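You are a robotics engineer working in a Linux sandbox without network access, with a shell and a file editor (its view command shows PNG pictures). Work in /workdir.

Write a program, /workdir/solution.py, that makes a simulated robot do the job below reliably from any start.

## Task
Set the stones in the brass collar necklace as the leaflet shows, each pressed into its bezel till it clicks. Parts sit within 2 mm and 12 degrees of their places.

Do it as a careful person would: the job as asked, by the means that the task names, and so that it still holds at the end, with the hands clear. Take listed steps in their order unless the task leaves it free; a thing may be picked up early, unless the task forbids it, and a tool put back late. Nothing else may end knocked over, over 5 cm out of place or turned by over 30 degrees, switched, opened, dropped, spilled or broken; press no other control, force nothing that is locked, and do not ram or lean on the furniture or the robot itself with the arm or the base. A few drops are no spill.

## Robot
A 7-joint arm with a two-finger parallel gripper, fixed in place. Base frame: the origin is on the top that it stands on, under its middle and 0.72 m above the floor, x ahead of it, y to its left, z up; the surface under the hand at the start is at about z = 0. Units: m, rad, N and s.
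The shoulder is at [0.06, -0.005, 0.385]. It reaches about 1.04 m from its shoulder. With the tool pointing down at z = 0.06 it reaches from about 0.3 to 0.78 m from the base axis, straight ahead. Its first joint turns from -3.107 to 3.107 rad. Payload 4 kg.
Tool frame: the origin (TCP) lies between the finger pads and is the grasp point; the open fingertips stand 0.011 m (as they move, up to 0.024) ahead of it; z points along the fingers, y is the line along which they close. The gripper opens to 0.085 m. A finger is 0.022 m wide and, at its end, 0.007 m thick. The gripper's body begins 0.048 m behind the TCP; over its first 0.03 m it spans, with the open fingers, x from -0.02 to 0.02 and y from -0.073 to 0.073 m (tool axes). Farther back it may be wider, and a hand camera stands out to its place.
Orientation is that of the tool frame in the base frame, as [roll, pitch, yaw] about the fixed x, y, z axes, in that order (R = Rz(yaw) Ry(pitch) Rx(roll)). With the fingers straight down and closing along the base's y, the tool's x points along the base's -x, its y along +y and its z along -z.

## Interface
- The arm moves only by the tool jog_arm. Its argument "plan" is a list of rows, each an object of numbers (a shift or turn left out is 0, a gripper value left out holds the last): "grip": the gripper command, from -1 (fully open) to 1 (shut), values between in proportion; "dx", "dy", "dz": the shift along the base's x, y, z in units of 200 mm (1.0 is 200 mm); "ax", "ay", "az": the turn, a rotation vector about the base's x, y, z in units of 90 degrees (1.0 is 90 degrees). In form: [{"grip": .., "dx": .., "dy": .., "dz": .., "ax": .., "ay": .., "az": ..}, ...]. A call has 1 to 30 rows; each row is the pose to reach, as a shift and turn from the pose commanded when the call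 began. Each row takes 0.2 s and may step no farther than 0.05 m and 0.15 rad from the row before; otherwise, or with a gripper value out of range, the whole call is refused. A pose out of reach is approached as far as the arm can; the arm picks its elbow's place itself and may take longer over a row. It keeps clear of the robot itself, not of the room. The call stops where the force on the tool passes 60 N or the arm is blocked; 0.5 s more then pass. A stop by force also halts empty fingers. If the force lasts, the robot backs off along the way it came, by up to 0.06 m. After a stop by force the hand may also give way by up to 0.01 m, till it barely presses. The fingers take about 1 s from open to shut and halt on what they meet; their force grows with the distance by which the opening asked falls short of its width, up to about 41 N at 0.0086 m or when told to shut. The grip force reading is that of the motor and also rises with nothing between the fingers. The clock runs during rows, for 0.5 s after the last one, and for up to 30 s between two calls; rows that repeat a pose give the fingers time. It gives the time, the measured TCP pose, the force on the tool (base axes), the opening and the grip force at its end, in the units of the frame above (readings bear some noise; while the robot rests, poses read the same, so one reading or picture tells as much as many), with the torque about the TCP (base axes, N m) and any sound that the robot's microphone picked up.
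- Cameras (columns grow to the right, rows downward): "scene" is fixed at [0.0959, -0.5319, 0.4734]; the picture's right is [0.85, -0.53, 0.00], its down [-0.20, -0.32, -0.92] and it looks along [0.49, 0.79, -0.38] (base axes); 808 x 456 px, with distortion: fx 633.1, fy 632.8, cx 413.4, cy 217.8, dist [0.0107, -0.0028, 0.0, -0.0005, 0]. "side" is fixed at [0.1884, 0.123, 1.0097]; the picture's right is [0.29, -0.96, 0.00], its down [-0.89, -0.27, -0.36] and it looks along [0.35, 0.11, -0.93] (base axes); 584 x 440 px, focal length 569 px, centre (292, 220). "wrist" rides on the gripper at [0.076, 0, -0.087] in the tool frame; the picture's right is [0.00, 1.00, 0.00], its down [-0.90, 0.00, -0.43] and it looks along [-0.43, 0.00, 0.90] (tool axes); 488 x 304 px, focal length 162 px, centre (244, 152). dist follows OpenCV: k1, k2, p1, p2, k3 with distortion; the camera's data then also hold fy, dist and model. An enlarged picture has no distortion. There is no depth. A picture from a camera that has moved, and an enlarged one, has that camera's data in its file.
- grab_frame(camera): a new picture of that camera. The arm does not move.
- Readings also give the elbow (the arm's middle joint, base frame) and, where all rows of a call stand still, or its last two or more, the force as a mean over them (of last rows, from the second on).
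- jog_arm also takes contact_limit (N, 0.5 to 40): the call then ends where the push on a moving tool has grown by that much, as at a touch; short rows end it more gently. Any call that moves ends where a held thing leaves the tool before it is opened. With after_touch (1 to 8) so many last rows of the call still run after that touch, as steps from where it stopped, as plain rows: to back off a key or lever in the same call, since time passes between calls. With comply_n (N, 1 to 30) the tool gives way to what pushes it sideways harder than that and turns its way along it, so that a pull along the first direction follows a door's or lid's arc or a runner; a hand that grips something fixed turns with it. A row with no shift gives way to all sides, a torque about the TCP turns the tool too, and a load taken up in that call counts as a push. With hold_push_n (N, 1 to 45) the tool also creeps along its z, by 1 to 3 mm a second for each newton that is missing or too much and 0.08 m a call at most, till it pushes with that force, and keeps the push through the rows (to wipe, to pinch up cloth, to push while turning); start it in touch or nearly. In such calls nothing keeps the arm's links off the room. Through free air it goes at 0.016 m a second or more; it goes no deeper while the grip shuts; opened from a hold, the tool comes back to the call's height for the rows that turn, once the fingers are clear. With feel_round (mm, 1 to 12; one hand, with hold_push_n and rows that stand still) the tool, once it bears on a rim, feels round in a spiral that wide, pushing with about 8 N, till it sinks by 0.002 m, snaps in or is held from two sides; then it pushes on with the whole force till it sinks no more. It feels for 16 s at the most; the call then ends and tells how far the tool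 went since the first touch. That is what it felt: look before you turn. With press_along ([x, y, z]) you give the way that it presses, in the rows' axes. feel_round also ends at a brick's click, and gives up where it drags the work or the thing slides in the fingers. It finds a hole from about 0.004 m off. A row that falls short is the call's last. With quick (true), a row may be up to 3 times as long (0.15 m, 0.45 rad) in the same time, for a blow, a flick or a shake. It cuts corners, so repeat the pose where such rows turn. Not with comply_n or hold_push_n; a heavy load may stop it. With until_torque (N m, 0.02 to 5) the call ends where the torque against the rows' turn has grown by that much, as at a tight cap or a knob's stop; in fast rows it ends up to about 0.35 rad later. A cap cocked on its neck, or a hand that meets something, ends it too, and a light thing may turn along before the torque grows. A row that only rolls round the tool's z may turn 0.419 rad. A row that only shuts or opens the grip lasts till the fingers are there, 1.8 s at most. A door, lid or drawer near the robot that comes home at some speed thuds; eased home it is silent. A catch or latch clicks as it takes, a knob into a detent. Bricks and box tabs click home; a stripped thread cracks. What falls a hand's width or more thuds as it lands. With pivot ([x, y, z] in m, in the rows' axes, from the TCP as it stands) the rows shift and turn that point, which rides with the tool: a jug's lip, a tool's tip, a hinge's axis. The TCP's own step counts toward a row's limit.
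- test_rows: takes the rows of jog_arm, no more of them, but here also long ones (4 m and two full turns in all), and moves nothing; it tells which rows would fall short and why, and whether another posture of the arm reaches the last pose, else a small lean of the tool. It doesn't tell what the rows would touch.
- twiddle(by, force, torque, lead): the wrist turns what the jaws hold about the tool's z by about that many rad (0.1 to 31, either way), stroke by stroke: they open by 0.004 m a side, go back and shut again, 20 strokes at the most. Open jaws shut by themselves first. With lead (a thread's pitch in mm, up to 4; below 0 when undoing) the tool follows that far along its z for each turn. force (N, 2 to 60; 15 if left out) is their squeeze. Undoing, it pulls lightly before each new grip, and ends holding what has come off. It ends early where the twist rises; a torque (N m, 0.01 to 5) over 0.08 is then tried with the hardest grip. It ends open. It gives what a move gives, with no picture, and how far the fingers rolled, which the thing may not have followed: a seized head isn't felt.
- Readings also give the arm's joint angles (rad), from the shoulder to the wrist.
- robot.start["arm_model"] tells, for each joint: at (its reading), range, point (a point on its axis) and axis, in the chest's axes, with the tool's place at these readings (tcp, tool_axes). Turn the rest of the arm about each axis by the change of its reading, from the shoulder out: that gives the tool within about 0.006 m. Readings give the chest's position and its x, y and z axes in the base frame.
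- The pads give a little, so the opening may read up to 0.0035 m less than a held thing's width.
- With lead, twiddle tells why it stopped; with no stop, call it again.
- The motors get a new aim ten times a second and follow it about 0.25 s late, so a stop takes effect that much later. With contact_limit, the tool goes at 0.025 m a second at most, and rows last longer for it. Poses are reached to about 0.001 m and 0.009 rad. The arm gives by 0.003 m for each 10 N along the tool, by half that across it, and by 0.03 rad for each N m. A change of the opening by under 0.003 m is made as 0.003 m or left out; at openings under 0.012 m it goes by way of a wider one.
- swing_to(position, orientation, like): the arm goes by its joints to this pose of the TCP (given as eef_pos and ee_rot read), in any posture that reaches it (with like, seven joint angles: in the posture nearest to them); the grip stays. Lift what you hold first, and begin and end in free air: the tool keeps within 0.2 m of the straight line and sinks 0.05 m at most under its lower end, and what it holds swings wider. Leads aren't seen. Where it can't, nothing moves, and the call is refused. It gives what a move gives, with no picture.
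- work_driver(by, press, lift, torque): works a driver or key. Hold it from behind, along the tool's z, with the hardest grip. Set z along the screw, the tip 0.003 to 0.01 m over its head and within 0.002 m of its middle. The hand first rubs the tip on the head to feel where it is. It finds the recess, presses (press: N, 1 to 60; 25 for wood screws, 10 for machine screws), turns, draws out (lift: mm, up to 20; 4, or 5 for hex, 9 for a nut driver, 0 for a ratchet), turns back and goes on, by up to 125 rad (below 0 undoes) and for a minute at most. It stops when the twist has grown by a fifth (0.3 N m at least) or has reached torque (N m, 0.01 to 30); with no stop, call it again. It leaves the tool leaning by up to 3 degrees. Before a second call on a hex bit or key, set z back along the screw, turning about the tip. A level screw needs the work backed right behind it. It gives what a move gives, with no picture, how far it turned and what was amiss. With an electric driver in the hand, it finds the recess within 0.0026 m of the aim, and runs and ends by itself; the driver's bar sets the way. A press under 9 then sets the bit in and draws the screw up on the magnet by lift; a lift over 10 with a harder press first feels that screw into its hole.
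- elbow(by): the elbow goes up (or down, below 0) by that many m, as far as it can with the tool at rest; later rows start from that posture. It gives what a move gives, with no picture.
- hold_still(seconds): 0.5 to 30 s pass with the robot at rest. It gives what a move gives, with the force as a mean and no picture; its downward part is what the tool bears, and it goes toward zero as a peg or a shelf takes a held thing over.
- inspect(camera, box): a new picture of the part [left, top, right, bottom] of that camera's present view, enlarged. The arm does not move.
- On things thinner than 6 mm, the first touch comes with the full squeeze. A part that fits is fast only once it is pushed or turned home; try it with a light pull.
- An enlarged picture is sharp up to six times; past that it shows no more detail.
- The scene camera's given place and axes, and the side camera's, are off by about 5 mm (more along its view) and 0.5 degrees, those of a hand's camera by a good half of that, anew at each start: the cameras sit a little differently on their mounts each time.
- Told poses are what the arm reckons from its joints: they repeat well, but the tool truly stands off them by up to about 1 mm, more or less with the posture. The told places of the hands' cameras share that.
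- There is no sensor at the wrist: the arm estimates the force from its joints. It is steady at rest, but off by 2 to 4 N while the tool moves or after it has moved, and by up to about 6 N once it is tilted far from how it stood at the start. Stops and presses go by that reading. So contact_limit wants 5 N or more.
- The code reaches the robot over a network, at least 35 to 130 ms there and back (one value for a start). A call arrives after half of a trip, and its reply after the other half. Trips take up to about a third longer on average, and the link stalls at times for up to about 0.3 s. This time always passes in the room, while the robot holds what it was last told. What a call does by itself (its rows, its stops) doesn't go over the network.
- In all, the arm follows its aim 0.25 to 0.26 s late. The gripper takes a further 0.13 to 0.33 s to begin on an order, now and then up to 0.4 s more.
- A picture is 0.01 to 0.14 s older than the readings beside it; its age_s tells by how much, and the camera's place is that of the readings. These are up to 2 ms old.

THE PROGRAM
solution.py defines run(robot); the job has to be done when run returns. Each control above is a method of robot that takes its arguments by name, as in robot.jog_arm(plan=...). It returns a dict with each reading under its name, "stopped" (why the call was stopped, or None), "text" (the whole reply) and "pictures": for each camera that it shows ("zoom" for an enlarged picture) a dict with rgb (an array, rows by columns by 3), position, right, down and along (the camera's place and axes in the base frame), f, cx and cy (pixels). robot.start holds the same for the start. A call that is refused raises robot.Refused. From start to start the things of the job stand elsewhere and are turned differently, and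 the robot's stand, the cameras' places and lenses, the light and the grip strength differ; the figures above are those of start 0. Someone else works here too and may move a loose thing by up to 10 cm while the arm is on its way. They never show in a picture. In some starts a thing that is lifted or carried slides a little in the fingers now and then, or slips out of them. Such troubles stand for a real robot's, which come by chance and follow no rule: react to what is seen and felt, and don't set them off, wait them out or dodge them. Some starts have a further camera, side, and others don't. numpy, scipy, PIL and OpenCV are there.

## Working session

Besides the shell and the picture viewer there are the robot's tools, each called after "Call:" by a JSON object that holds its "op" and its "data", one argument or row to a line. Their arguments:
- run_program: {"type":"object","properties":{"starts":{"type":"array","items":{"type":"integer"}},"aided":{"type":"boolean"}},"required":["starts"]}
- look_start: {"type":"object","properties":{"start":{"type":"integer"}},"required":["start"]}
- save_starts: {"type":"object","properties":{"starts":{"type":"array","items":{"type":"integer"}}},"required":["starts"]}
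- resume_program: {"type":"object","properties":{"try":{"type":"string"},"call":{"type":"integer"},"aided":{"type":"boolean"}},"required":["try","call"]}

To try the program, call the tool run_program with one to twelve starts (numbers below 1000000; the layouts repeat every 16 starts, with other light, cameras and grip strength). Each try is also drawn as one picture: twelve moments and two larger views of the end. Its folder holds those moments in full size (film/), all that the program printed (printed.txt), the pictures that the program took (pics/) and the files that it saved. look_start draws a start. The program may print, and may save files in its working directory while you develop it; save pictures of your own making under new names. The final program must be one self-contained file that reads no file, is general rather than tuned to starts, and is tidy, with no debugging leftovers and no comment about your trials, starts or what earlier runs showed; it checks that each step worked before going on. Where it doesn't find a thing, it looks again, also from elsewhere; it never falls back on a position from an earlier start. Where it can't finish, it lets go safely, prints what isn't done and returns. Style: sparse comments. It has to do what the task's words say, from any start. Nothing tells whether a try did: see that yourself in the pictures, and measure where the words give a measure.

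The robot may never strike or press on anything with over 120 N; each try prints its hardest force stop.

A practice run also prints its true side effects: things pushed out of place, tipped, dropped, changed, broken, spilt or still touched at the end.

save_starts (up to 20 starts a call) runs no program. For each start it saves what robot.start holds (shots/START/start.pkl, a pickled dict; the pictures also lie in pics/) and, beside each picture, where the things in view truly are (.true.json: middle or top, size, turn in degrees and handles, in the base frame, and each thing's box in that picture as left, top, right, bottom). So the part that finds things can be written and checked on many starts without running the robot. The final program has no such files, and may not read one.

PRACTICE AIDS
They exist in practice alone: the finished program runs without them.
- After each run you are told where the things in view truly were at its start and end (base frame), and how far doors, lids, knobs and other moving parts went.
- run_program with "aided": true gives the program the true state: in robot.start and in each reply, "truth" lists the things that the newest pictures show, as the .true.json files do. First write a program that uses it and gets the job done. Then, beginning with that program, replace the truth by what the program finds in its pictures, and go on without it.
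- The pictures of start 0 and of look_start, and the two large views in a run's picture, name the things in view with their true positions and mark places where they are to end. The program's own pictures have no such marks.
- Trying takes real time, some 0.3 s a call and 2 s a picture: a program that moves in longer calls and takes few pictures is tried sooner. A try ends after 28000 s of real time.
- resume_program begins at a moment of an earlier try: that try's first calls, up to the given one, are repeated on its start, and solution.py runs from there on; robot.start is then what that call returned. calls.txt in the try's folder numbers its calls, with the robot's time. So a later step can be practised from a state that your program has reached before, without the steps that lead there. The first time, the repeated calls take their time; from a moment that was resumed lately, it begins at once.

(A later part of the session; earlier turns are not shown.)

```bash
cd /workdir; cat src/f_set.py | head -420
```

```text
class Setter(Bench):
    """Picks the stones up and presses them into their bezels."""

    # Planning

    def set_options(self, bezel, yaw):
        """(cost, heading) for setting a stone held at that yaw from the hand's heading."""
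        seat = bezel.pose(self.collar)
        count = SYMMETRY[bezel.shape] or 24
        opening = stone_width(bezel.shape, yaw) + 5 * MM
        obstacles = self.obstacles(bezel)
        obstacles = obstacles[np.linalg.norm(obstacles - seat[:3], axis=1) < 0.06]
        options = []
        for heading in seat[3] - yaw + np.arange(count) * 2 * np.pi / count:
            pose = Pose(seat[:3] + UP * (SEAT + BITE + TIP), heading)
            if self.allowed(pose) and self.allowed(self.top_pose(seat[:3], heading)):
                room = finger_clearance(pose, opening, obstacles) if len(obstacles) else 1.0
                options.append((np.log1p(max(0, 4 - room / MM) ** 2 / 8) + self.arm.strain(pose), pose))
        return options

    def turning(self, start, goal):
        return abs(self.arm.twist(goal) - self.arm.twist(start))

    def square_grasps(self, stone, bezel):
        """(cost, grasp) for taking a stone straight to its bezel."""
        for yaw in grip_yaws(stone.shape):
            grasp = square_grasp(stone, stone.pose[3] - yaw)
            onward = [(0, grasp.pose)] if stone.shape == "round" else self.set_options(bezel, yaw)
            if onward and self.allowed(self.top_pose(stone.pose[:3], grasp.pose.heading)):
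                yield min(cost + 0.2 * self.turning(grasp.pose, goal) for cost, goal in onward), grasp

    def free_grasps(self, stone):
        """(cost, grasp) for taking a stone to where it can be stood up and taken squarely."""
        axis = stone.axis
        lowest = max(self.ground(stone.middle, fingers=True), stone.pose[2] - 3.5 * MM)
        floors = {lowest, max(lowest, min(self.felt, stone.pose[2]) + RIM + 0.3 * MM)}
        start = np.arctan2(axis[1], axis[0]) if abs(axis[2]) < 0.95 else stone.pose[3]
        for heading in start + np.arange(24) * np.pi / 12:
            _, width, skew = pad_contacts(stone, heading)
            slope = abs(axis @ direction(heading + np.pi / 2))
            if slope > 0.55:
                continue
            for floor, pitch in product(floors, (0, 0.15, -0.15, 0.3, -0.3, 0.45, -0.45, 0.6, -0.6, 0.75, -0.75, 0.95)):
                end_pitch, tilt = righting(stone, heading, pitch)
                grasp, poor = free_grasp(stone, heading, pitch, end_pitch, floor)
                # A stone that is left on its side stands best on its broad side, so it is held by its ends.
                unsteady = (0.03 - width if tilt == np.pi / 2 else width - 0.013) * 0.6 / MM
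                yield 6 + 6 * tilt + 8 * skew + 12 * slope + 2 * abs(pitch) + poor + unsteady, grasp

    def plan_grasp(self, stone, bezel):
        obstacles = np.vstack([self.obstacles(stone), self.collar_edges()])
        obstacles = obstacles[np.argsort(np.linalg.norm(obstacles - stone.middle, axis=1))[:1500]]
        options = list(self.free_grasps(stone))
        failed = np.array(self.misses_at(stone))
        if stone.upright and stone.colour == bezel.colour and len(failed) < 2 and not self.on_plate(stone.middle):
            options += self.square_grasps(stone, bezel)
        least, best = np.inf, None
        for cost, grasp in sorted(options, key=lambda option: option[0]):
            if cost > least:
                break
            pose = grasp.pose
            if self.allowed(pose, grasp.opening) and self.allowed(pose.backed_to(self.cruise), grasp.opening):
                cost += 0.2 * self.turning(self.arm.pose, pose) + self.arm.strain(pose)
                cost += 0.4 * max(0, 15 - room_clearance(pose, self.tray, grasp.opening) / MM)
                cost += 3 * np.sum(abs(np.sin(failed - pose.heading)) < 0.2) * (len(failed) > 1)
                for spare in (10, 5):
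                    room = finger_clearance(pose, grasp.width + spare * MM, obstacles)
                    total = cost + 3 * max(0, 3 - room / MM) + 0.1 * (10 - spare)
                    if total < least:
                        least, best = total, replace(grasp, opening=grasp.width + spare * MM)
        return best

    # Picking

    def sight_stone(self, stone, pose):
        """Views a stone from that pose; gives it as found there, or None, and the view."""
        if pose is None or not self.travel(pose):
            trace("  no top view")  #dbg
            return None, None
        view = self.arm.zoom(ring(stone.middle, 0.04))
        self.note_stones(view, stone.pose[:3], 0.05)
        found = [other for other in self.stones if other.colour == stone.colour and other is not stone
                 and np.linalg.norm((other.pose - stone.pose)[:2]) < 0.04]
        return min(found, default=None, key=lambda other: np.linalg.norm((other.pose - stone.pose)[:2])), view

    def look_down(self, stone, bezel):
        """Views the stone from above; gives it as found there and the view, or None."""
        arm = self.arm
        for _ in range(3):
            grasp = self.plan_grasp(stone, bezel) if stone.upright else None
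            point = stone.pose[:3]
            heading = grasp.pose.heading if grasp else arm.pose.heading
            pose = self.top_pose(point, heading)
            if not (self.allowed(pose) and grasp):
                pose = self.viewpoint(point, 0.16, heading)
            arm.set_opening(grasp.opening if grasp else 0.03, now=False)
            seen, view = self.sight_stone(stone, pose)
            if seen is None and (self.on_plate(point) or not self.on_tray(point)):
                seen, view = self.sight_stone(stone, self.viewpoint(point, 0.16, slant=0.6))
            if seen is None:
                trace("  gone from the top view")  #dbg
                return None
            seen.pose, edges = fine_stone(view, seen, seen.pose)
            if seen.shape == "round":
                seen.pose[3] = stone.pose[3]
            seen.upright &= edges > 0.7
            stone = seen
            trace("  top", local(self.tray, stone.pose[:3]) * 1e3, round(np.degrees(wrap(stone.pose[3] - self.tray[3])), 1), "edges", edges, stone.upright)  #dbg
            again = grasp and stone.upright and self.plan_grasp(stone, bezel)
            if np.linalg.norm(stone.pose[:3] - point) < 0.008 and not (again and abs(wrap(again.pose.heading - heading)) > 0.3):
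                break
        return stone, view

    def examine(self, stone, top):
        """Finds how a stray stone lies by viewing it from all round; False if that is not made out."""
        arm = self.arm
        bearing = np.arctan2(*(stone.middle - arm.shoulder)[1::-1])
        tries = len(self.misses_at(stone))
        turns = np.array([-1.9, 0, 1.9]) + 0.35 * np.sin(2 * tries)
        views = [top]
        for turn in turns[::1 if arm.twist(arm.pose) < 0 else -1]:
            pose = self.viewpoint(stone.middle, 0.16, bearing + turn, slant=(1.0, 0.75)[tries % 2])
            if pose is not None and self.travel(pose):
                views.append(arm.zoom(ring(stone.middle, 0.026)))
        self.seen = views  #dbg
        if len(views) < 3:
            return False
        ground = self.ground(stone.middle)
        cost, axes, middle = find_lean(views, stone.colour, stone.middle, ground - 0.5 * MM)
        yaw = np.arctan2(axes[1, 0] - axes[0, 1], axes[0, 0] + axes[1, 1])
        stone.upright = axes[2, 2] > np.cos(0.2)
        stone.lean = np.eye(3) if stone.upright else rot_z(-yaw) @ axes
        level = middle[2] + ((body(stone.shape) - UP * STONE_HEIGHT / 2) @ stone.lean[2]).min()
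        if abs(level - ground) < 1.5 * MM and not self.on_plate(middle):
            level = ground
        stone.pose, edges = fine_stone(top, stone, np.r_[middle[:2], level, yaw])
        trace("  examined", len(views), "cost", cost, "tilt", np.degrees(np.arccos(np.clip(axes[2, 2], -1, 1))), "level", (level - self.felt) * 1e3, "edges", edges, "at", local(self.tray, stone.pose[:3]) * 1e3)  #dbg
        return cost < 1.5 + 0.2 * tries

    def look_ahead(self, stone, top, tolerance):
        """Finds the stone again from over it, and its height; False if it is not as it was thought to be."""
        view = self.arm.zoom(ring(stone.middle, 0.024))
        slopes = view.slopes(likeness(view.rgb, stone.colour), view.scale(stone.middle) * 0.8 * MM)
        points = silhouette(view, stone.leaned(), stone.pose)
        pose, response = fit_outline(view, slopes, falling, stone.pose, points, (5 * MM, 5 * MM, 0, 0, 0), 13)
        if response.mean() < (0.1 if stone.colour == "white" else 0.25):
            trace("  gone from the slant view", response.mean())  #dbg
            return False
        pose, edges = fine_stone(view, stone, pose)
        lift = stone.middle - stone.pose[:3]
        point, miss = triangulate((top.p, stone.middle), (view.p, pose[:3] + lift), stone.middle[2], 3 * MM)
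        shift = point - stone.middle
        trace("  slant", shift * 1e3, "z", (point[2] - 0.006 - self.felt) * 1e3, "miss", miss * 1e3, "yaw", np.degrees(pose[3] - stone.pose[3]), "edges", edges, "con", response.mean())  #dbg
        if miss > 2.5 * MM or abs(shift[2]) > tolerance or edges < 0.5:
            return False
        stone.pose = stone.pose + np.r_[shift * (1, 1, 0.5), 0]
        return True

    def held_pose(self):
        arm = self.arm
        return np.r_[arm.p + arm.R @ self.load.foot, arm.pose.heading + self.load.yaw]

    def holding(self):
        if self.load and self.arm.empty:
            trace("  LOST", self.arm.width, local(self.tray, self.arm.p) * 1e3, self.arm.state["stopped"])  #dbg
            self.sought.discard(self.load.colour)
            self.load = None
        return self.load is not None

    def see_held(self, view):
        """How far the held stone is seen from where it was thought to be, in the tool frame, and its turn."""
        expected = self.held_pose()
        pose, edges = fine_stone(view, Stone(self.load.colour, expected), expected, 2 * MM)
        return (pose - expected)[:3] @ self.arm.R, pose[3] - expected[3], edges

    def pick(self, stone, bezel):
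        sighting = self.look_down(stone, bezel)
        if sighting is None:
            self.stones = [other for other in self.stones if other is not stone]
            self.misses.append((stone.pose[:3], np.nan))
            self.sought.discard(stone.colour)
            return False
        stone, top = sighting
        examined = not stone.upright and self.examine(stone, top)
        grasp = (examined or stone.upright) and self.plan_grasp(stone, bezel)
        if not grasp: trace("  no grasp")  #dbg
        if grasp and self.approach(stone, grasp, top, examined) and self.take(stone, grasp):
            return True
        stone.upright = False
        self.misses.append((stone.pose[:3], grasp.pose.heading if grasp else np.nan))
        return False

    def approach(self, stone, grasp, top, examined):
        """Goes over the stone and corrects the grasp by a last look; a stone seen from all round may do without."""
        self.arm.set_opening(grasp.opening, now=False)
        before = stone.pose
        if not self.travel(grasp.pose.backed_to(max(grasp.pose.p[2] + 0.016, self.cruise - 0.008))):
            return False
        confirmed = self.look_ahead(stone, top, 1.7 * MM if grasp.direct or not examined else 3 * MM)
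        grasp.pose = grasp.pose.shifted((stone.pose - before)[:3])
        return confirmed or (examined and not grasp.direct)

    def take(self, stone, grasp):
        arm = self.arm
        trace("  grasp", "twist", round(np.degrees(arm.twist(grasp.pose))), "pitch", grasp.pose.pitch, grasp.end_pitch, "opening", grasp.opening, "direct", grasp.direct, "foot", grasp.foot * 1e3)  #dbg
        arm.move(grasp.pose.backed_to(arm.p[2]))
        arm.move(grasp.pose, stride=0.005, contact_limit=10)
        arm.rest()
        if np.linalg.norm(arm.p - grasp.pose.p) > 2.5 * MM:
            trace("  descent stopped", (arm.p - grasp.pose.p) * 1e3, arm.state["force"])  #dbg
            arm.move(grasp.pose.backed_to(self.cruise), stride=0.015)
            return False
        if grasp.direct:
            arm.set_opening(0.0)
        else:
            arm.pinch(grasp.width)
        foot = (grasp.pose.p + grasp.pose.R @ grasp.foot - arm.p) @ arm.R * [1, 0, 1]
        trace("  closed", arm.width * 1e3, "of", grasp.width * 1e3, "foot", foot * 1e3, "F", arm.state["grasp_force"])  #dbg
        self.stones.remove(stone)
        fits = abs(arm.width - grasp.width) < 1.5 * MM
        self.load = Load(stone.colour, foot, wrap(stone.pose[3] - arm.pose.heading), grasp.end_pitch,
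                         stone.upright and fits and not self.on_plate(stone.middle), grasp.direct and fits)
        arm.move(grasp.pose.backed_to(self.cruise), stride=0.015)
        if self.holding() and self.load.true:
            shift, turn, edges = self.see_held(arm.zoom(ring(self.held_pose()[:3] + UP * 0.006, 0.02)))
            trace("  held", shift * 1e3, round(np.degrees(turn), 1), "edges", edges)  #dbg
            self.load.true = np.linalg.norm(shift) < 1.2 * MM and abs(turn) < 0.15 and edges > 0.5
            self.load.foot += shift / 2
        return self.holding()

    # Putting down

    def pose_for(self, foot, heading):
        """The pose that has the held stone's foot at that point."""
        return Pose(foot - hand_axes(heading, self.load.pitch) @ self.load.foot, heading, self.load.pitch)

    def let_go(self, spare):
        arm = self.arm
        arm.set_opening(arm.width + spare)
        self.load = None
        arm.move(arm.pose.backed_to(arm.p[2] + 0.018), stride=0.01)

    def put_down(self):
        """Stands the held stone on the felt, turned so that it can be taken squarely."""
        arm, load = self.arm, self.load
        obstacles = self.obstacles()
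        options = []
        for x, y in ((0, 0.035), (0.025, 0.06), (-0.025, 0.06), (0.14, 0.06), (-0.14, 0.06), (0.125, 0.015), (-0.125, 0.015)):
            spot = place(self.tray, [x, y, 0])[0]
            room = np.linalg.norm((obstacles - spot)[:, :2], axis=1).min()
            for turn in np.arange(24) * np.pi / 12:
                pose = self.pose_for(spot, self.collar[3] + turn - load.yaw)
                if self.allowed(pose) and self.allowed(pose.backed_to(self.cruise), margin=0.01):
                    unaligned = abs(np.sin(turn)) * (load.shape in ("oval", "drop"))
                    cost = 200 * max(0, 0.03 - room) + 5 * abs(x) + unaligned + 0.2 * self.turning(arm.pose, pose) + arm.strain(pose)
                    # A stone that is left on its side has to be taken with the hand leaning the other way.
                    onward = Pose(spot + UP * 0.028, pose.heading, -0.75 * np.sign(pose.pitch))
                    if abs(pose.pitch) > 0.3 and not all(self.allowed(p, margin=0.012) for p in (onward, onward.backed_to(self.cruise))):
                        cost += 10
                    options.append((cost, pose))
        if not options:
            raise GiveUp("there is no room to put a stone down")
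        pose = min(options, key=lambda option: option[0])[1]
        if not self.travel(pose.backed_to(pose.p[2] + 0.012)) or not self.holding():
            return
        arm.move(pose.shifted(UP * 6 * MM))
        arm.move(pose.shifted(-UP * 5 * MM), stride=0.002, contact_limit=6)
        trace("  put down", (arm.p - pose.p) * 1e3, arm.state["force"], arm.state["stopped"])  #dbg
        if self.holding():
            stood = self.held_pose()
            stood[2] = self.felt
            self.stones.append(Stone(load.colour, stood, upright=load.upright))
            self.let_go(10 * MM)

    # Setting

    def sight_bezel(self, bezel, points, reach):
        view = self.arm.zoom(points)
        found = find_bezels(view, self.collar, [bezel], reach)
        if not found:
            return view, None
        return view, (view.p, view.on_level(found[bezel], self.collar[2] + BEZEL_FLOOR))

    def aim(self, bezel, heading):
        """The bezel's floor, seen from above and from the side, with a last look at the held stone."""
        arm = self.arm
        floor = bezel.pose(self.collar)[:3] + UP * BEZEL_FLOOR
        if not self.travel(self.top_pose(floor, heading)) or not self.holding():
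            return None
        view, top = self.sight_bezel(bezel, ring(floor, 0.023), 3 * MM)
        if top is None:
            trace("  bezel not seen from the top")  #dbg
            self.refind_collar()
            self.scan(0, -0.045, slant=0.75)
            return None
        trace("  collar shift", (top[1] - floor) * 1e3)  #dbg
        self.collar = self.collar + np.r_[(top[1] - floor)[:2], 0, 0]
        floor = top[1]
        length = stone_width(bezel.shape, self.load.yaw + np.pi / 2)
        foot = floor - direction(heading) * (length - 3 * MM) + UP * 0.015
        if not arm.move(self.pose_for(foot, heading).at_height(self.cruise), self.pose_for(foot, heading)) or not self.holding():
            return None
        view, slant = self.sight_bezel(bezel, np.vstack([ring(floor, length / 2 + 0.004), ring(foot + UP * 0.008, length / 2 + 0.006)]), 2 * MM)
        if slant is None or not self.holding():
            trace("  bezel not seen aslant")  #dbg
            return None
        shift, turn, edges = self.see_held(view)
        point, miss = triangulate(top, slant, floor[2], 1 * MM)
        trace("  aim", (point - floor) * 1e3, "miss", miss * 1e3, "held", shift * 1e3, round(np.degrees(turn), 1), "edges", edges)  #dbg
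        if np.linalg.norm(shift) > 1 * MM or edges < 0.5:
            self.load.true = False
            return None
        return point if miss < 1 * MM else None

    def land(self, floor, heading):
        """Lowers the stone with a light push and, if it goes in past the rim, presses it; False if it doesn't."""
        arm = self.arm
        felt = self.felt
        over = self.pose_for(np.r_[floor[:2], felt + RIM + 1.5 * MM], heading)
        if not (arm.move(over.at_height(arm.p[2])) and arm.settle(over, 0.45 * MM) and self.holding()):
            return False
        arm.aim_p = np.r_[arm.aim_p[:2], over.p[2]]
        unloaded, snaps = arm.force, arm.snaps
        for depth in (2.5, 2.0):
            if not arm.nudge(-UP * depth * MM, stride=0.001) or not self.holding():
                return False
            foot = self.held_pose()[:3]
            trace("   land", (foot - np.r_[floor[:2], felt]) * 1e3, "F", arm.force - unloaded)  #dbg
        if self.held_pose()[2] - felt > RIM - 0.7 * MM:
            return False
        if arm.snaps == snaps:
            self.press(felt + RIM + TIP - 0.3 * MM, 27, unloaded)
        return True

    def press(self, lowest, limit, unloaded):
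        """Pushes straight down bit by bit till the snap is heard, then takes the load off."""
        arm = self.arm
        snaps = arm.snaps
        for _ in range(12):
            sideways = (arm.force - unloaded) * [1, 1, 0]
            arm.nudge(np.clip(sideways * 0.15 * MM, -0.7 * MM, 0.7 * MM) - UP * 2 * MM, stride=0.001)
            trace("   press", (arm.p[2] - self.felt) * 1e3, np.round(arm.force - unloaded, 1).tolist(), arm.snaps, (arm.aim_p - arm.p) * 1e3)  #dbg
            if arm.snaps > snaps or arm.force[2] - unloaded[2] > limit or arm.p[2] < lowest or arm.state["stopped"]:
                break
        depth = arm.p[2]
        arm.nudge(arm.p - UP * 0.5 * MM - arm.aim_p, stride=0.003)
        return depth

    def press_from_top(self, bezel, heading):
        """Presses a stone that lies in its bezel home with the shut fingers."""
        arm = self.arm
        top = bezel.pose(self.collar)[:3] + UP * (SEAT + STONE_HEIGHT + TIP_SHUT)
        arm.set_opening(0.0)
        arm.move(Pose(top + UP * 7 * MM, heading))
        unloaded = arm.force
        arm.move(Pose(top, heading), stride=0.001, contact_limit=6)
        trace("  top press from", (arm.p - top) * 1e3)  #dbg
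        depth = self.press(top[2] - 3 * MM, 38, unloaded) if arm.p[2] < top[2] + 2.6 * MM else np.inf
        arm.move(Pose(top + UP * 0.012, heading))
        return depth - top[2]

    def insert(self, bezel):
        arm = self.arm
        snaps = arm.snaps
        for attempt in range(5):
            options = self.set_options(bezel, self.load.yaw)
            covered = any(np.linalg.norm(stone.pose[:3] - bezel.pose(self.collar)[:3]) < 0.025 for stone in self.strays())
            if not options or not self.load.true or (covered and attempt):
                return
            heading = min(options, key=lambda option: option[0] + 0.2 * self.turning(arm.pose, option[1]))[1].heading
            floor = self.aim(bezel, heading)
            if floor is not None and self.land(floor, heading):
                break
            if not self.holding():
                return
            arm.move(arm.pose.at_height(max(arm.p[2], self.cruise)), stride=0.01)
        else:
            return
        stone = Stone(bezel.colour, self.held_pose())
        self.let_go(5 * MM)
        sunk = arm.snaps > snaps or self.press_from_top(bezel, heading) < -1.2 * MM
        bezel.done = arm.snaps > snaps
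        bezel.filled = sunk or bezel.done
        if not bezel.filled:
            self.stones.append(stone)

    def fill(self, bezel):
        arm = self.arm
        near = None
        for attempt in range(15):
            if not self.holding():
                stone = self.locate(bezel.colour, bezel.pose(self.collar)[:3] if near is None else near)
                if stone is None:
                    return
                trace(round(arm.state["clock"]), "PICK", bezel.colour, bezel.at[:2] * 1e3, "attempt", attempt)  #dbg
                near = stone.pose[:3]
                if not self.pick(stone, bezel):
                    continue
            if self.load.true:
                self.insert(bezel)
            if self.holding():
                self.put_down()
            if bezel.filled:
                trace("  DONE" if bezel.done else "  FILLED WITHOUT SNAP")  #dbg
                return
            near = arm.p

    def refind_collar(self):
        if not self.sight_collar(0.13):
            raise GiveUp("the collar was lost from sight")

    def check(self):
        """Views the collar; a bezel that shows no stone of its colour counts as empty again."""
        self.arm.set_opening(0.03, now=False)
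        pose = self.viewpoint(self.collar_middle(), 0.2)
        if pose is None or not self.travel(pose):
            raise GiveUp("the collar could not be viewed")
        view = self.arm.zoom(np.vstack([ring(bezel.pose(self.collar)[:3] + UP * 0.01, 0.018) for bezel in self.bezels]))
```

```bash
cd /workdir; sed -n 420,460p src/f_set.py; cat src/g_run.py src/z_dbg.py; cat tmp/ed.py; cat tmp/seg.sh; cat tmp/pics.py
```

```text
        view = self.arm.zoom(np.vstack([ring(bezel.pose(self.collar)[:3] + UP * 0.01, 0.018) for bezel in self.bezels]))
        for bezel in self.bezels:
            face = place(bezel.pose(self.collar), np.vstack([outline(bezel.shape)[0] * k for k in (0.3, 0.6)]) + UP * 0.01)
            if bezel.filled and view.sees(face).all() and not self.arm.hidden(view, face.mean(0)):
                alike = sample(likeness(view.rgb, bezel.colour), view.project(face)).mean()
                trace("  check", bezel.colour, bezel.filled, alike)  #dbg
                if alike < 0.1:
                    bezel.filled = bezel.done = False
                    self.sought.discard(bezel.colour)

    def do_step(self, step):
        bezels = [bezel for bezel in self.bezels if bezel.step <= step]
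        for _ in range(3):
            for bezel in bezels:
                if not bezel.filled:
                    self.fill(bezel)
            if self.holding():
                self.put_down()
            self.check()
            if all(bezel.filled for bezel in bezels):
                return
        raise GiveUp("a step of the leaflet could not be finished")

    def withdraw(self):
        arm = self.arm
        if self.holding():
            self.put_down()
        arm.move(arm.pose.backed_to(0.1), stride=0.015)
        if self.tray is not None:
            self.travel(self.viewpoint(self.collar_middle(), 0.32) or arm.pose)


def run(robot):
    job = Setter(robot)
    try:
        job.find_collar()
        job.touch_felt()
        job.calibrate()
        job.survey()
        for step in range(len(LEAFLET)):
            job.do_step(step)
    except (GiveUp, robot.Refused) as trouble:
        print("Stopped:", trouble)
    try:
        job.withdraw()
    except (GiveUp, robot.Refused) as trouble:
        print("The hand could not be withdrawn:", trouble)
    for bezel in job.bezels:
        if not bezel.done:
            state = "was not heard to click" if bezel.filled else "is not set"
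            print(f"Not done: the {bezel.colour} {bezel.shape} stone at {bezel.at[0] / MM:+.0f} mm {state}.")
    print(f"{sum(bezel.done for bezel in job.bezels)} of {len(job.bezels)} stones clicked home.")


import pickle, time
np.set_printoptions(precision=2, suppress=True, linewidth=200)
_log = open("log.txt", "w")
def trace(*a):
    print(*[round(float(x), 4) if isinstance(x, (float, np.floating)) else x for x in a], file=_log, flush=True)
def sub(f,a,b):
    s=open(f).read(); assert a in s,(f,a); open(f,'w').write(s.replace(a,b,1))
def cut(f,a,b,new=''):
    s=open(f).read(); i=s.index(a); j=s.index(b,i) if b else len(s); open(f,'w').write(s[:i]+new+s[j:])
M='/workdir/src/a_model.py'; V='/workdir/src/b_vision.py'; A='/workdir/src/c_arm.py'; D='/workdir/src/d_room.py'; J='/workdir/src/e_job.py'; F='/workdir/src/f_set.py'; G='/workdir/src/g_run.py'; Z='/workdir/src/z_dbg.py'
#!/bin/bash
# seg.sh run time nlines
grep -v "joints\|elbow\|route\|leans" runs/$1/log.txt | awk -v t="$2" -v N="$3" '$2=="PICK" && $1>=t{f=1} f{print; n++} n>N{exit}' | cut -c1-190
# pics.py run t0 t1 [cols width]: grid of the pictures taken between two clock times
import sys,glob,re,os,subprocess
d,t0,t1=sys.argv[1],float(sys.argv[2]),float(sys.argv[3])
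calls=[l.split() for l in open(d+'/calls.txt') if re.search('inspect|grab',l)]
fs=sorted([f for f in glob.glob(d+'/pics/*.png') if not os.path.basename(f).startswith('000')],key=lambda f:int(os.path.basename(f).split('_')[0]))
sel=[(c,f) for c,f in zip(calls,fs) if t0<=float(c[1])<=t1]
print(len(calls),len(fs),[(c[0],c[1],os.path.basename(f)) for c,f in sel])
subprocess.run(['python3','/workdir/tmp/grid.py','/workdir/tmp/g.png',*(sys.argv[4:6] or ['3','520'])]+[f for c,f in sel])
```

```bash
cd /workdir; cat src/b_vision.py
```

```text
def sample(image, uv, outside=0):
    flat = (uv - 0.5).astype(np.float32).reshape(-1, uv.shape[-2], 2)
    values = cv2.remap(image, flat, None, cv2.INTER_LINEAR, borderValue=(outside,) * 4)
    return values.reshape(uv.shape[:-1] + image.shape[2:])


def ramp(value, low, high):
    return np.clip((value - low) / (high - low), 0, 1).astype(np.float32)


class View:
    """A picture and its camera; mount corrects the told pose (shift and turn, camera axes)."""

    def __init__(self, picture, mount=np.zeros(6)):
        self.picture = picture
        self.rgb = np.asarray(picture["rgb"], np.float32)
        self.size = np.array(self.rgb.shape[1::-1])
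        self.f = picture["f"]
        self.centre = np.array([picture["cx"], picture["cy"]])
        self.told = Rotation.from_matrix(np.array([picture[k] for k in ("right", "down", "along")]).T)
        self.remount(mount)

    def remount(self, mount):
        self.p = np.asarray(self.picture["position"]) + self.told.apply(mount[:3])
        self.R = (self.told * Rotation.from_rotvec(mount[3:])).as_matrix()
        return self

    def project(self, points):
        q = (points - self.p) @ self.R
        uv = self.centre + self.f * q[..., :2] / np.maximum(q[..., 2:], 1e-3)
        return np.clip(uv, -1e4, 1e4)

    def sees(self, points, margin=2):
        uv = self.project(points)
        return np.all((uv > margin) & (uv < self.size - margin), -1)

    def scale(self, point):
        """Pixels per metre at that point."""
        return self.f / ((point - self.p) @ self.R[:, 2])

    def on_level(self, uv, z):
        ray = self.R @ np.r_[(uv - self.centre) / self.f, 1]
        return self.p + ray * (z - self.p[2]) / ray[2]

    def slopes(self, channels, sigma):
        """Gradient images, scaled so that a step of height one gives one."""
        sigma = max(sigma, 0.8)
        smooth = cv2.GaussianBlur(channels, (0, 0), sigma) * np.float32(2.5 * sigma)
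        return np.gradient(smooth, axis=1), np.gradient(smooth, axis=0)


class Plan:
    """A level rectangle in a frame's axes, onto which pictures are rectified."""

    def __init__(self, frame, x_range, y_range, cell):
        self.frame, self.cell, self.corner = frame, cell, np.array([x_range[0], y_range[0]])
        self.x, self.y = np.meshgrid(np.arange(*x_range, cell), np.arange(*y_range, cell))
        flat = np.c_[self.x.ravel(), self.y.ravel(), np.zeros(self.x.size)]
        self.points = place(frame, flat).reshape(self.x.shape + (3,))

    def draw(self, view, image):
        return sample(image, view.project(self.points))


def brass_mask(rgb):
    r, b = rgb[..., 0], rgb[..., 2]
    return np.maximum(ramp((r - b) / (r + b + 20), 0.22, 0.42), ramp(r, 170, 230))


def climb(score, start, span, counts=7, rounds=3):
    """Maximises score(poses) on a grid about start that shrinks from round to round."""
    best, span = np.array(start, float), np.array(span, float)
    axes = [np.linspace(-1, 1, n) if s else [0.0] for s, n in np.broadcast(span, counts)]
    grid = np.array(list(product(*axes)))
    for _ in range(rounds):
        poses = best + grid * span
        values = score(poses)
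        best = poses[values.argmax()]
        span = span * 2.4 / (np.asarray(counts) - 1)
    return best, float(values.max())


def collar_template(plan, bezels, yaw):
    x, y, _ = local(np.r_[0, 0, 0, yaw], plan.points).transpose(2, 0, 1)
    y = y + PLATE_CIRCLE[0]
    from_neck, from_middle = np.hypot(x, y - NECK_CIRCLE[0]), np.hypot(x, y - PLATE_CIRCLE[0])
    image = ((from_middle < PLATE_CIRCLE[1]) & (from_neck > NECK_CIRCLE[1])).astype(np.float32)
    for bezel in bezels:
        hole = place([0, 0, 0, yaw], outline(bezel.shape)[0] + bezel.at - [0, PLATE_CIRCLE[0], 0])
        corners = np.round((hole[:, :2] - plan.corner) / plan.cell * 16).astype(np.int32)
        cv2.fillConvexPoly(image, corners, 0.4 if bezel.filled else 0.0, shift=4)
    return cv2.GaussianBlur(image, (0, 0), 0.8)


def match_collar(view, bezels, felt, centre, reach, cell, yaws):
    """The collar's pose, to a cell or so, and its correlation with the picture."""
    half = 0.096
    span = (-reach - half, reach + half)
    plan = Plan(np.r_[centre[:2], felt + BEZEL_FLOOR, 0], span, span, cell)
    patch = Plan(np.zeros(4), (-half, half), (-half, half), cell)
    shine = np.sqrt(np.maximum(view.rgb @ np.float32([1, 0.5, -0.7]), 0))
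    blur = max(0.3, 0.4 * cell * view.scale(plan.frame[:3]))
    image = plan.draw(view, cv2.GaussianBlur(shine, (0, 0), min(blur, 4)))
    image[~view.sees(plan.points)] = 7
    image += np.indices(image.shape).sum(0) % 2 * np.float32(0.5)
    best = (None, -1.0)
    for yaw in yaws:
        fit = cv2.matchTemplate(image, collar_template(patch, bezels, yaw), cv2.TM_CCOEFF_NORMED)
        _, value, _, spot = cv2.minMaxLoc(fit)
        if value > best[1]:
            middle = centre[:2] + np.array(spot) * cell - reach
            origin = place(np.r_[middle, felt, yaw], [0, -PLATE_CIRCLE[0], 0])[0]
            best = (np.r_[origin, yaw], value)
    return best


def outward_normals(uv):
    tangents = np.roll(uv, -1, 0) - np.roll(uv, 1, 0)
    normals = tangents[:, ::-1] * [1, -1] / (np.linalg.norm(tangents, axis=1)[:, None] + 1e-9)
    return normals * np.sign(np.sum(normals * (uv - uv.mean(0))))


def slope_along(slopes, uv, directions):
    return sum(sample(slope, uv).reshape(uv.shape[:-1] + (-1,)) * directions[..., [k]] for k, slope in enumerate(slopes))


def fit_outline(view, slopes, rate, pose, points, span, counts=7):
    """Moves the pose till its outline lies on the picture's edges; span is (x, y, z, yaw, swelling)."""
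    normals = outward_normals(view.project(place(pose, points)))
    swell = normals * view.scale(pose[:3])

    def response(poses):
        at = view.project(place(poses[..., :4], points)) + swell * poses[..., 4, None, None]
        return rate(slope_along(slopes, at, normals))

    best, _ = climb(lambda poses: response(poses).mean(-1), np.r_[pose, 0], span, counts)
    return best[:4], response(best)


def rising(slope):
    return slope[..., 0]


def falling(slope):
    return -slope[..., 0]


def changing(slope):
    size = np.linalg.norm(slope, axis=-1)
    return size / (size + 0.3)


def find_bezels(view, collar, bezels, reach):
    """Where the dark floors of these bezels are seen: {bezel: pixel of its middle}."""
    mask = brass_mask(view.rgb)
    scale = view.scale(place(collar, bezels[0].at)[0])
    coarse, fine = view.slopes(mask, scale * 0.9 * MM), view.slopes(mask, scale * 0.25 * MM)
    found = {}
    for bezel in bezels:
        girdle, normals = outline(bezel.shape)
        pose = bezel.pose(collar)
        # The floor is bounded by the rim's top on the near side and by the wall's foot beyond.
        near = ((local(pose, view.p) - girdle) * normals).sum(1) > 0
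        edge = girdle + normals * BEZEL_PLAY + np.where(near, RIM, BEZEL_FLOOR)[:, None] * UP
        if view.sees(place(pose, edge)).all():
            pose, _ = fit_outline(view, coarse, rising, pose, edge, (reach, reach, 0, 0, 0), 11)
            pose, response = fit_outline(view, fine, rising, pose, edge, (0.8 * MM, 0.8 * MM, 0, 0, 1 * MM), 9)
            if np.mean(response > 0.2) > 0.8:
                found[bezel] = view.project(pose[:3] + UP * BEZEL_FLOOR)
    return found


def fit_collar(view, collar, found):
    """The collar's pose from the bezels found, and how many of them agree with it."""
    seen = np.array([view.on_level(uv, collar[2] + BEZEL_FLOOR)[:2] for uv in found.values()])
    model = np.array([bezel.at for bezel in found])

    def misfit(xy_yaw):
        return place(np.insert(xy_yaw, 2, 0), model)[:, :2] - seen

    def residual(xy_yaw):
        return np.r_[misfit(xy_yaw).ravel() / (0.15 * MM), (xy_yaw[2] - collar[3]) / 0.01]

    best = least_squares(residual, collar[[0, 1, 3]], loss="soft_l1").x
    return np.insert(best, 2, collar[2]), int(np.sum(np.linalg.norm(misfit(best), axis=1) < 0.8 * MM))


def fit_mount(sightings, collar):
    """The wrist camera's mounting error and the collar's pose, from several views of the bezels."""
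    def residual(v):
        pose = collar + np.insert(v[6:9], 2, 0) * MM
        parts = [v[:3] / 3, v[3:6] / 6, v[9:10] / 5, v[10:] / 0.2]
        for (view, found), sag in zip(sightings, v[10:].reshape(-1, 3)):
            points = place(pose, [bezel.at * (1 + v[9] * MM) + UP * BEZEL_FLOOR for bezel in found]) + sag * MM
            error = view.remount(v[:6] * MM).project(points) - np.array(list(found.values()))
            parts.append(error.ravel() / view.scale(points.mean(0)) / (0.2 * MM))
        return np.concatenate(parts)

    v = least_squares(residual, np.zeros(10 + 3 * len(sightings)), loss="soft_l1").x
    trace('  scale', v[9])  #dbg
    return v[:6] * MM, collar + np.insert(v[6:9], 2, 0) * MM


def likeness(rgb, colour):
    """How much each pixel looks like a stone of that colour."""
    hue, saturation, value = cv2.split(cv2.cvtColor(cv2.GaussianBlur(rgb, (0, 0), 0.7), cv2.COLOR_RGB2HSV))
    if colour == "white":
        return ramp(saturation, 0.36, 0.22) * value / np.float32(170)
    middle, spread, least = HUES[colour]
    off = abs((hue - middle + 180) % 360 - 180)
    return ramp(off, spread + 5, spread) * ramp(saturation * value / (value + 12), least, least + 0.15)


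def spot_stones(view, frame, reach, colours):
    """Patches of stone colour and size round a point: (colour, position, strength)."""
    cell = 1 * MM
    span = (-reach - 0.02, reach + 0.02)
    plan = Plan(frame, span, span, cell)
    seen = view.sees(plan.points) & (np.hypot(plan.x, plan.y) < reach)
    radius = np.hypot(*np.mgrid[-20:21, -20:21]) * cell

    def mean_over(part, image):
        return cv2.filter2D(plan.draw(view, image), -1, (part / part.sum()).astype(np.float32))

    spots = []
    for colour in colours:
        sizes = np.linalg.norm(outline(SHAPE[colour])[0], axis=1)
        inner, outer = radius < sizes.mean() - 0.5 * MM, abs(radius - sizes.max() - 5 * MM) < 2 * MM
        alike = likeness(view.rgb, colour)
        core = mean_over(inner, alike)
        if colour == "white":
            # Felt is grey and brass glares, so white has to be far paler than what is round it.
            pale = view.rgb.min(-1)
            around = mean_over(outer, pale) / (mean_over(outer, np.ones_like(pale)) + 1e-3)
            strength = ramp(np.minimum(core * 170, mean_over(inner, pale)) / np.maximum(around, 40), 1.1, 2.6)
        else:
            strength = (core - 1.3 * mean_over(outer, alike)) / np.maximum(core, 0.7)
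        peaks = seen & (strength > 0.3) & (core == ndimage.maximum_filter(core, 13))
        for at in sorted(zip(*np.nonzero(peaks)), key=lambda at: -strength[at]):
            if all(np.linalg.norm(plan.points[at] - p) > 0.012 for c, p, _ in spots if c == colour):
                spots.append((colour, plan.points[at], float(strength[at])))
    return spots


def silhouette(view, points, pose, count=56):
    """Evenly spaced points of a stone's body that lie on its outline in this view."""
    uv = view.project(place(pose, points)).astype(np.float32)
    loop = cv2.convexHull(uv, returnPoints=False).ravel()
    loop = np.r_[loop, loop[0]]
    length = np.r_[0, np.cumsum(np.linalg.norm(np.diff(uv[loop], axis=0), axis=1))]
    marks = np.arange(count) * length[-1] / count
    return np.array([np.interp(marks, length, points[loop, k]) for k in range(3)]).T


def rough_stone(view, colour, pose, reach):
    """A stone's pose from its colour patch, whichever way it is turned, and the patch's contrast."""
    shape = SHAPE[colour]
    slopes = view.slopes(likeness(view.rgb, colour), view.scale(pose[:3]) * 1 * MM)
    turns = np.arange(0, 2 * np.pi / SYMMETRY[shape] - 0.01, np.pi / 12) if SYMMETRY[shape] else [0.0]
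    fits = []
    for turn in turns:
        start = pose + [0, 0, 0, turn]
        span = (reach, reach, 0, 0.13 * (shape != "round"), 0)
        fits.append(fit_outline(view, slopes, falling, start, silhouette(view, body(shape), start), span, (9, 9, 3, 5, 3)))
    pose, response = max(fits, key=lambda fit: fit[1].mean())
    return pose, float(response.mean())


def tones(rgb):
    light = np.log(rgb + 25)
    return light - np.float32(0.5) * light.mean(-1, keepdims=True)


def fine_stone(view, stone, pose, reach=1 * MM):
    """A stone's pose from its edges, and the share of its outline that shows as an edge."""
    channels = tones(view.rgb)
    for sigma, span, turn in ((0.35 * MM, reach, 0.15), (0.2 * MM, 0.4 * MM, 0.04)):
        slopes = view.slopes(channels, view.scale(pose[:3]) * sigma)
        spans = (span, span, 0, turn * (stone.shape != "round"), 0.4 * MM)
        pose, response = fit_outline(view, slopes, changing, pose, silhouette(view, stone.leaned(), pose), spans, (9, 9, 3, 7, 5))
    return pose, float(np.mean(response > 0.25))


def triangulate(top, slant, level, doubt):
    """Where two lines of sight, each (camera, point), meet; a point of the second."""
    def on_level(sight, z):
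        camera, point = sight
        return camera + (point - camera) * (z - camera[2]) / (point[2] - camera[2])

    gap, higher = (on_level(top, z) - on_level(slant, z) for z in (level, level + 1 * MM))
    rate = (higher - gap) / MM
    point = on_level(slant, level - gap @ rate / (rate @ rate + (0.15 * MM / doubt) ** 2))
    return point, float(np.linalg.norm(point - on_level(top, point[2])))


def trace_outline(view, colour, middle, count=60):
    """The outline round a stone's middle: the smoothest loop along the strongest edges."""
    scale = view.scale(middle)
    radii = np.arange(3.5, 17, 0.15) * MM * scale
    spokes = ring(np.zeros(3), 1, count)[:, None, :2]
    uv = view.project(middle) + radii[:, None] * spokes
    alike = likeness(view.rgb, colour)

    def outward(image, sigma):
        return slope_along(view.slopes(image, sigma * scale), uv, spokes)

    gain = changing(outward(tones(view.rgb), 0.2 * MM)) + 0.7 * np.clip(falling(outward(alike, 0.4 * MM)), -1, 0.6)
    if colour != "white":
        gain += 0.03 * np.cumsum(sample(alike, uv) - 0.4, 1)
    steps = np.arange(len(radii))
    bend = 0.006 * np.subtract.outer(steps, steps) ** 2
    # Three times round, of which the second is kept, so that the loop closes.
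    total, origins = np.zeros(len(radii)), []
    for row in np.tile(gain, (3, 1)):
        origins.append((total - bend).argmax(1))
        total = (total - bend).max(1) + row
    loop = [total.argmax()]
    for origin in origins[:0:-1]:
        loop.append(origin[loop[-1]])
    return uv[np.arange(count), loop[::-1][count:2 * count]]


def tangent_planes(view, uv, middle, count=36):
    """Planes through the camera that touch an outline: outward normals, and distances from the middle."""
    sides = ring(np.zeros(3), 1, count)[:, :2]
    reach = ((uv - view.centre) / view.f @ sides.T).max(0)
    normals = np.c_[sides, -reach] @ view.R.T
    normals /= np.linalg.norm(normals, axis=1)[:, None]
    return normals, normals @ (view.p - middle)


def rim_evidence(view, shape, axes, middle):
    """For or against a pose: whether the foot's sharp rim shows where it would cross the stone's face."""
    girdle, normals = outline(shape)
    sight = (view.p - middle) / np.linalg.norm(view.p - middle)
    shown = ramp(normals @ axes.T @ sight, 0.1, 0.3) * ramp(-axes[:, 2] @ sight, 0.1, 0.3)
    if not shown.any():
        return 0.0
    scale = view.scale(middle)
    uv = view.project(middle + (girdle - normals * 0.25 * MM - UP * (STONE_HEIGHT / 2 - 0.25 * MM)) @ axes.T)
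    across = outward_normals(uv)
    at = uv + across * (np.arange(-1.2, 1.21, 0.1) * MM * scale)[:, None, None]
    sharp, soft = (np.linalg.norm(slope_along(view.slopes(tones(view.rgb), blur * scale), at, across), axis=-1)
                   for blur in (0.2 * MM, 0.5 * MM))
    step = ndimage.maximum_filter1d(np.maximum(sharp - 0.52 * soft, 0), 5, axis=0)
    return float(((step / (step + 0.01) - 0.5) @ shown).max() / len(shown))


def likeliest_height(views, colour, middle):
    """The point on the first view's line of sight that has the stone's colour in the others."""
    sight = views[0].p - middle
    points = middle + sight / sight[2] * np.arange(-12, 16)[:, None] * MM
    alike = sum(sample(cv2.GaussianBlur(likeness(view.rgb, colour), (0, 0), 3 * MM * view.scale(middle)), view.project(points))
                for view in views[1:])
    return points[alike.argmax()]


def fit_lean(views, colour, middle, ground):
    """The misfit, axes and middle of a stone that lies anyhow, from its outlines in several views."""
    shape, unit = SHAPE[colour], 0.35 * MM
    points = (body(shape) - UP * STONE_HEIGHT / 2).T
    planes = [tangent_planes(view, trace_outline(view, colour, middle), middle) for view in views]
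    normals, reach = (np.concatenate(part) for part in zip(*planes, ([-UP], [middle[2] - ground])))
    weight = np.r_[np.ones(len(reach) - 1), 10]
    # A stone's underside mirrors what it lies on, so the outline may fall short there.
    under = (normals[:, 2] < -0.2) & (weight == 1)
    # Besides the stone's own shift, each view may be off a little.
    offsets = block_diag(*(plane[0] @ view.R[:, :2] for view, plane in zip(views, planes)), np.zeros((1, 0)))
    design = np.c_[normals, offsets]
    prior = np.r_[np.zeros(3), np.ones(offsets.shape[1])]

    def best_of(turns):
        gaps = (reach - (np.float32(normals) @ np.float32(turns.as_matrix() @ points)).max(-1)) / unit
        trust = np.broadcast_to(weight, gaps.shape)
        for _ in range(5):
            weighted = design.T * trust[:, None]
            shifts = np.linalg.solve(weighted @ design + np.diag(prior), weighted @ gaps[..., None])[..., 0]
            errors = gaps - shifts @ design.T
            sure = np.where((errors < 0) & under, 0.15, 1)
            trust = weight * sure / (1 + errors ** 2)
        costs = ((sure * np.log1p(errors ** 2)) @ weight + shifts ** 2 @ prior) / weight.sum()
        best = int(costs.argmin())
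        return costs[best], turns[best], middle + shifts[best, :3] * unit

    spins = np.arange(0, 360 / SYMMETRY[shape], 30) if SYMMETRY[shape] else [0]
    around = np.array(list(product((-1, 0, 1), repeat=3)))
    fits = []
    for tilt in range(0, 181, 30):
        _, turn, _ = best_of(Rotation.from_euler("ZYZ", list(product(range(0, 360, 30), [tilt], spins)), degrees=True))
        for step in (0.2, 0.15, 0.1, 0.05, 0.025):
            cost, turn, centre = best_of(Rotation.from_rotvec(around * step) * turn)
        axes = turn.as_matrix()
        fits.append((cost - 1.25 * sum(rim_evidence(view, shape, axes, centre) for view in views), axes, centre))
    trace("   leans", [(round(np.degrees(np.arccos(np.clip(f[1][2, 2], -1, 1)))), round(float(f[0]), 2)) for f in fits])  #dbg
    return min(fits, key=lambda fit: fit[0])


def find_lean(views, colour, middle, ground):
    """The best fit from the supposed place, from the height that the colour suggests, and from the first result."""
    fits = [fit_lean(views, colour, middle, ground)]
    fits.append(fit_lean(views, colour, fits[0][2], ground))
    point = likeliest_height(views, colour, middle)
    if abs(point[2] - middle[2]) > 5 * MM:
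        fits.append(fit_lean(views, colour, point, point[2] - 8 * MM))
    return min(fits, key=lambda fit: fit[0])
```

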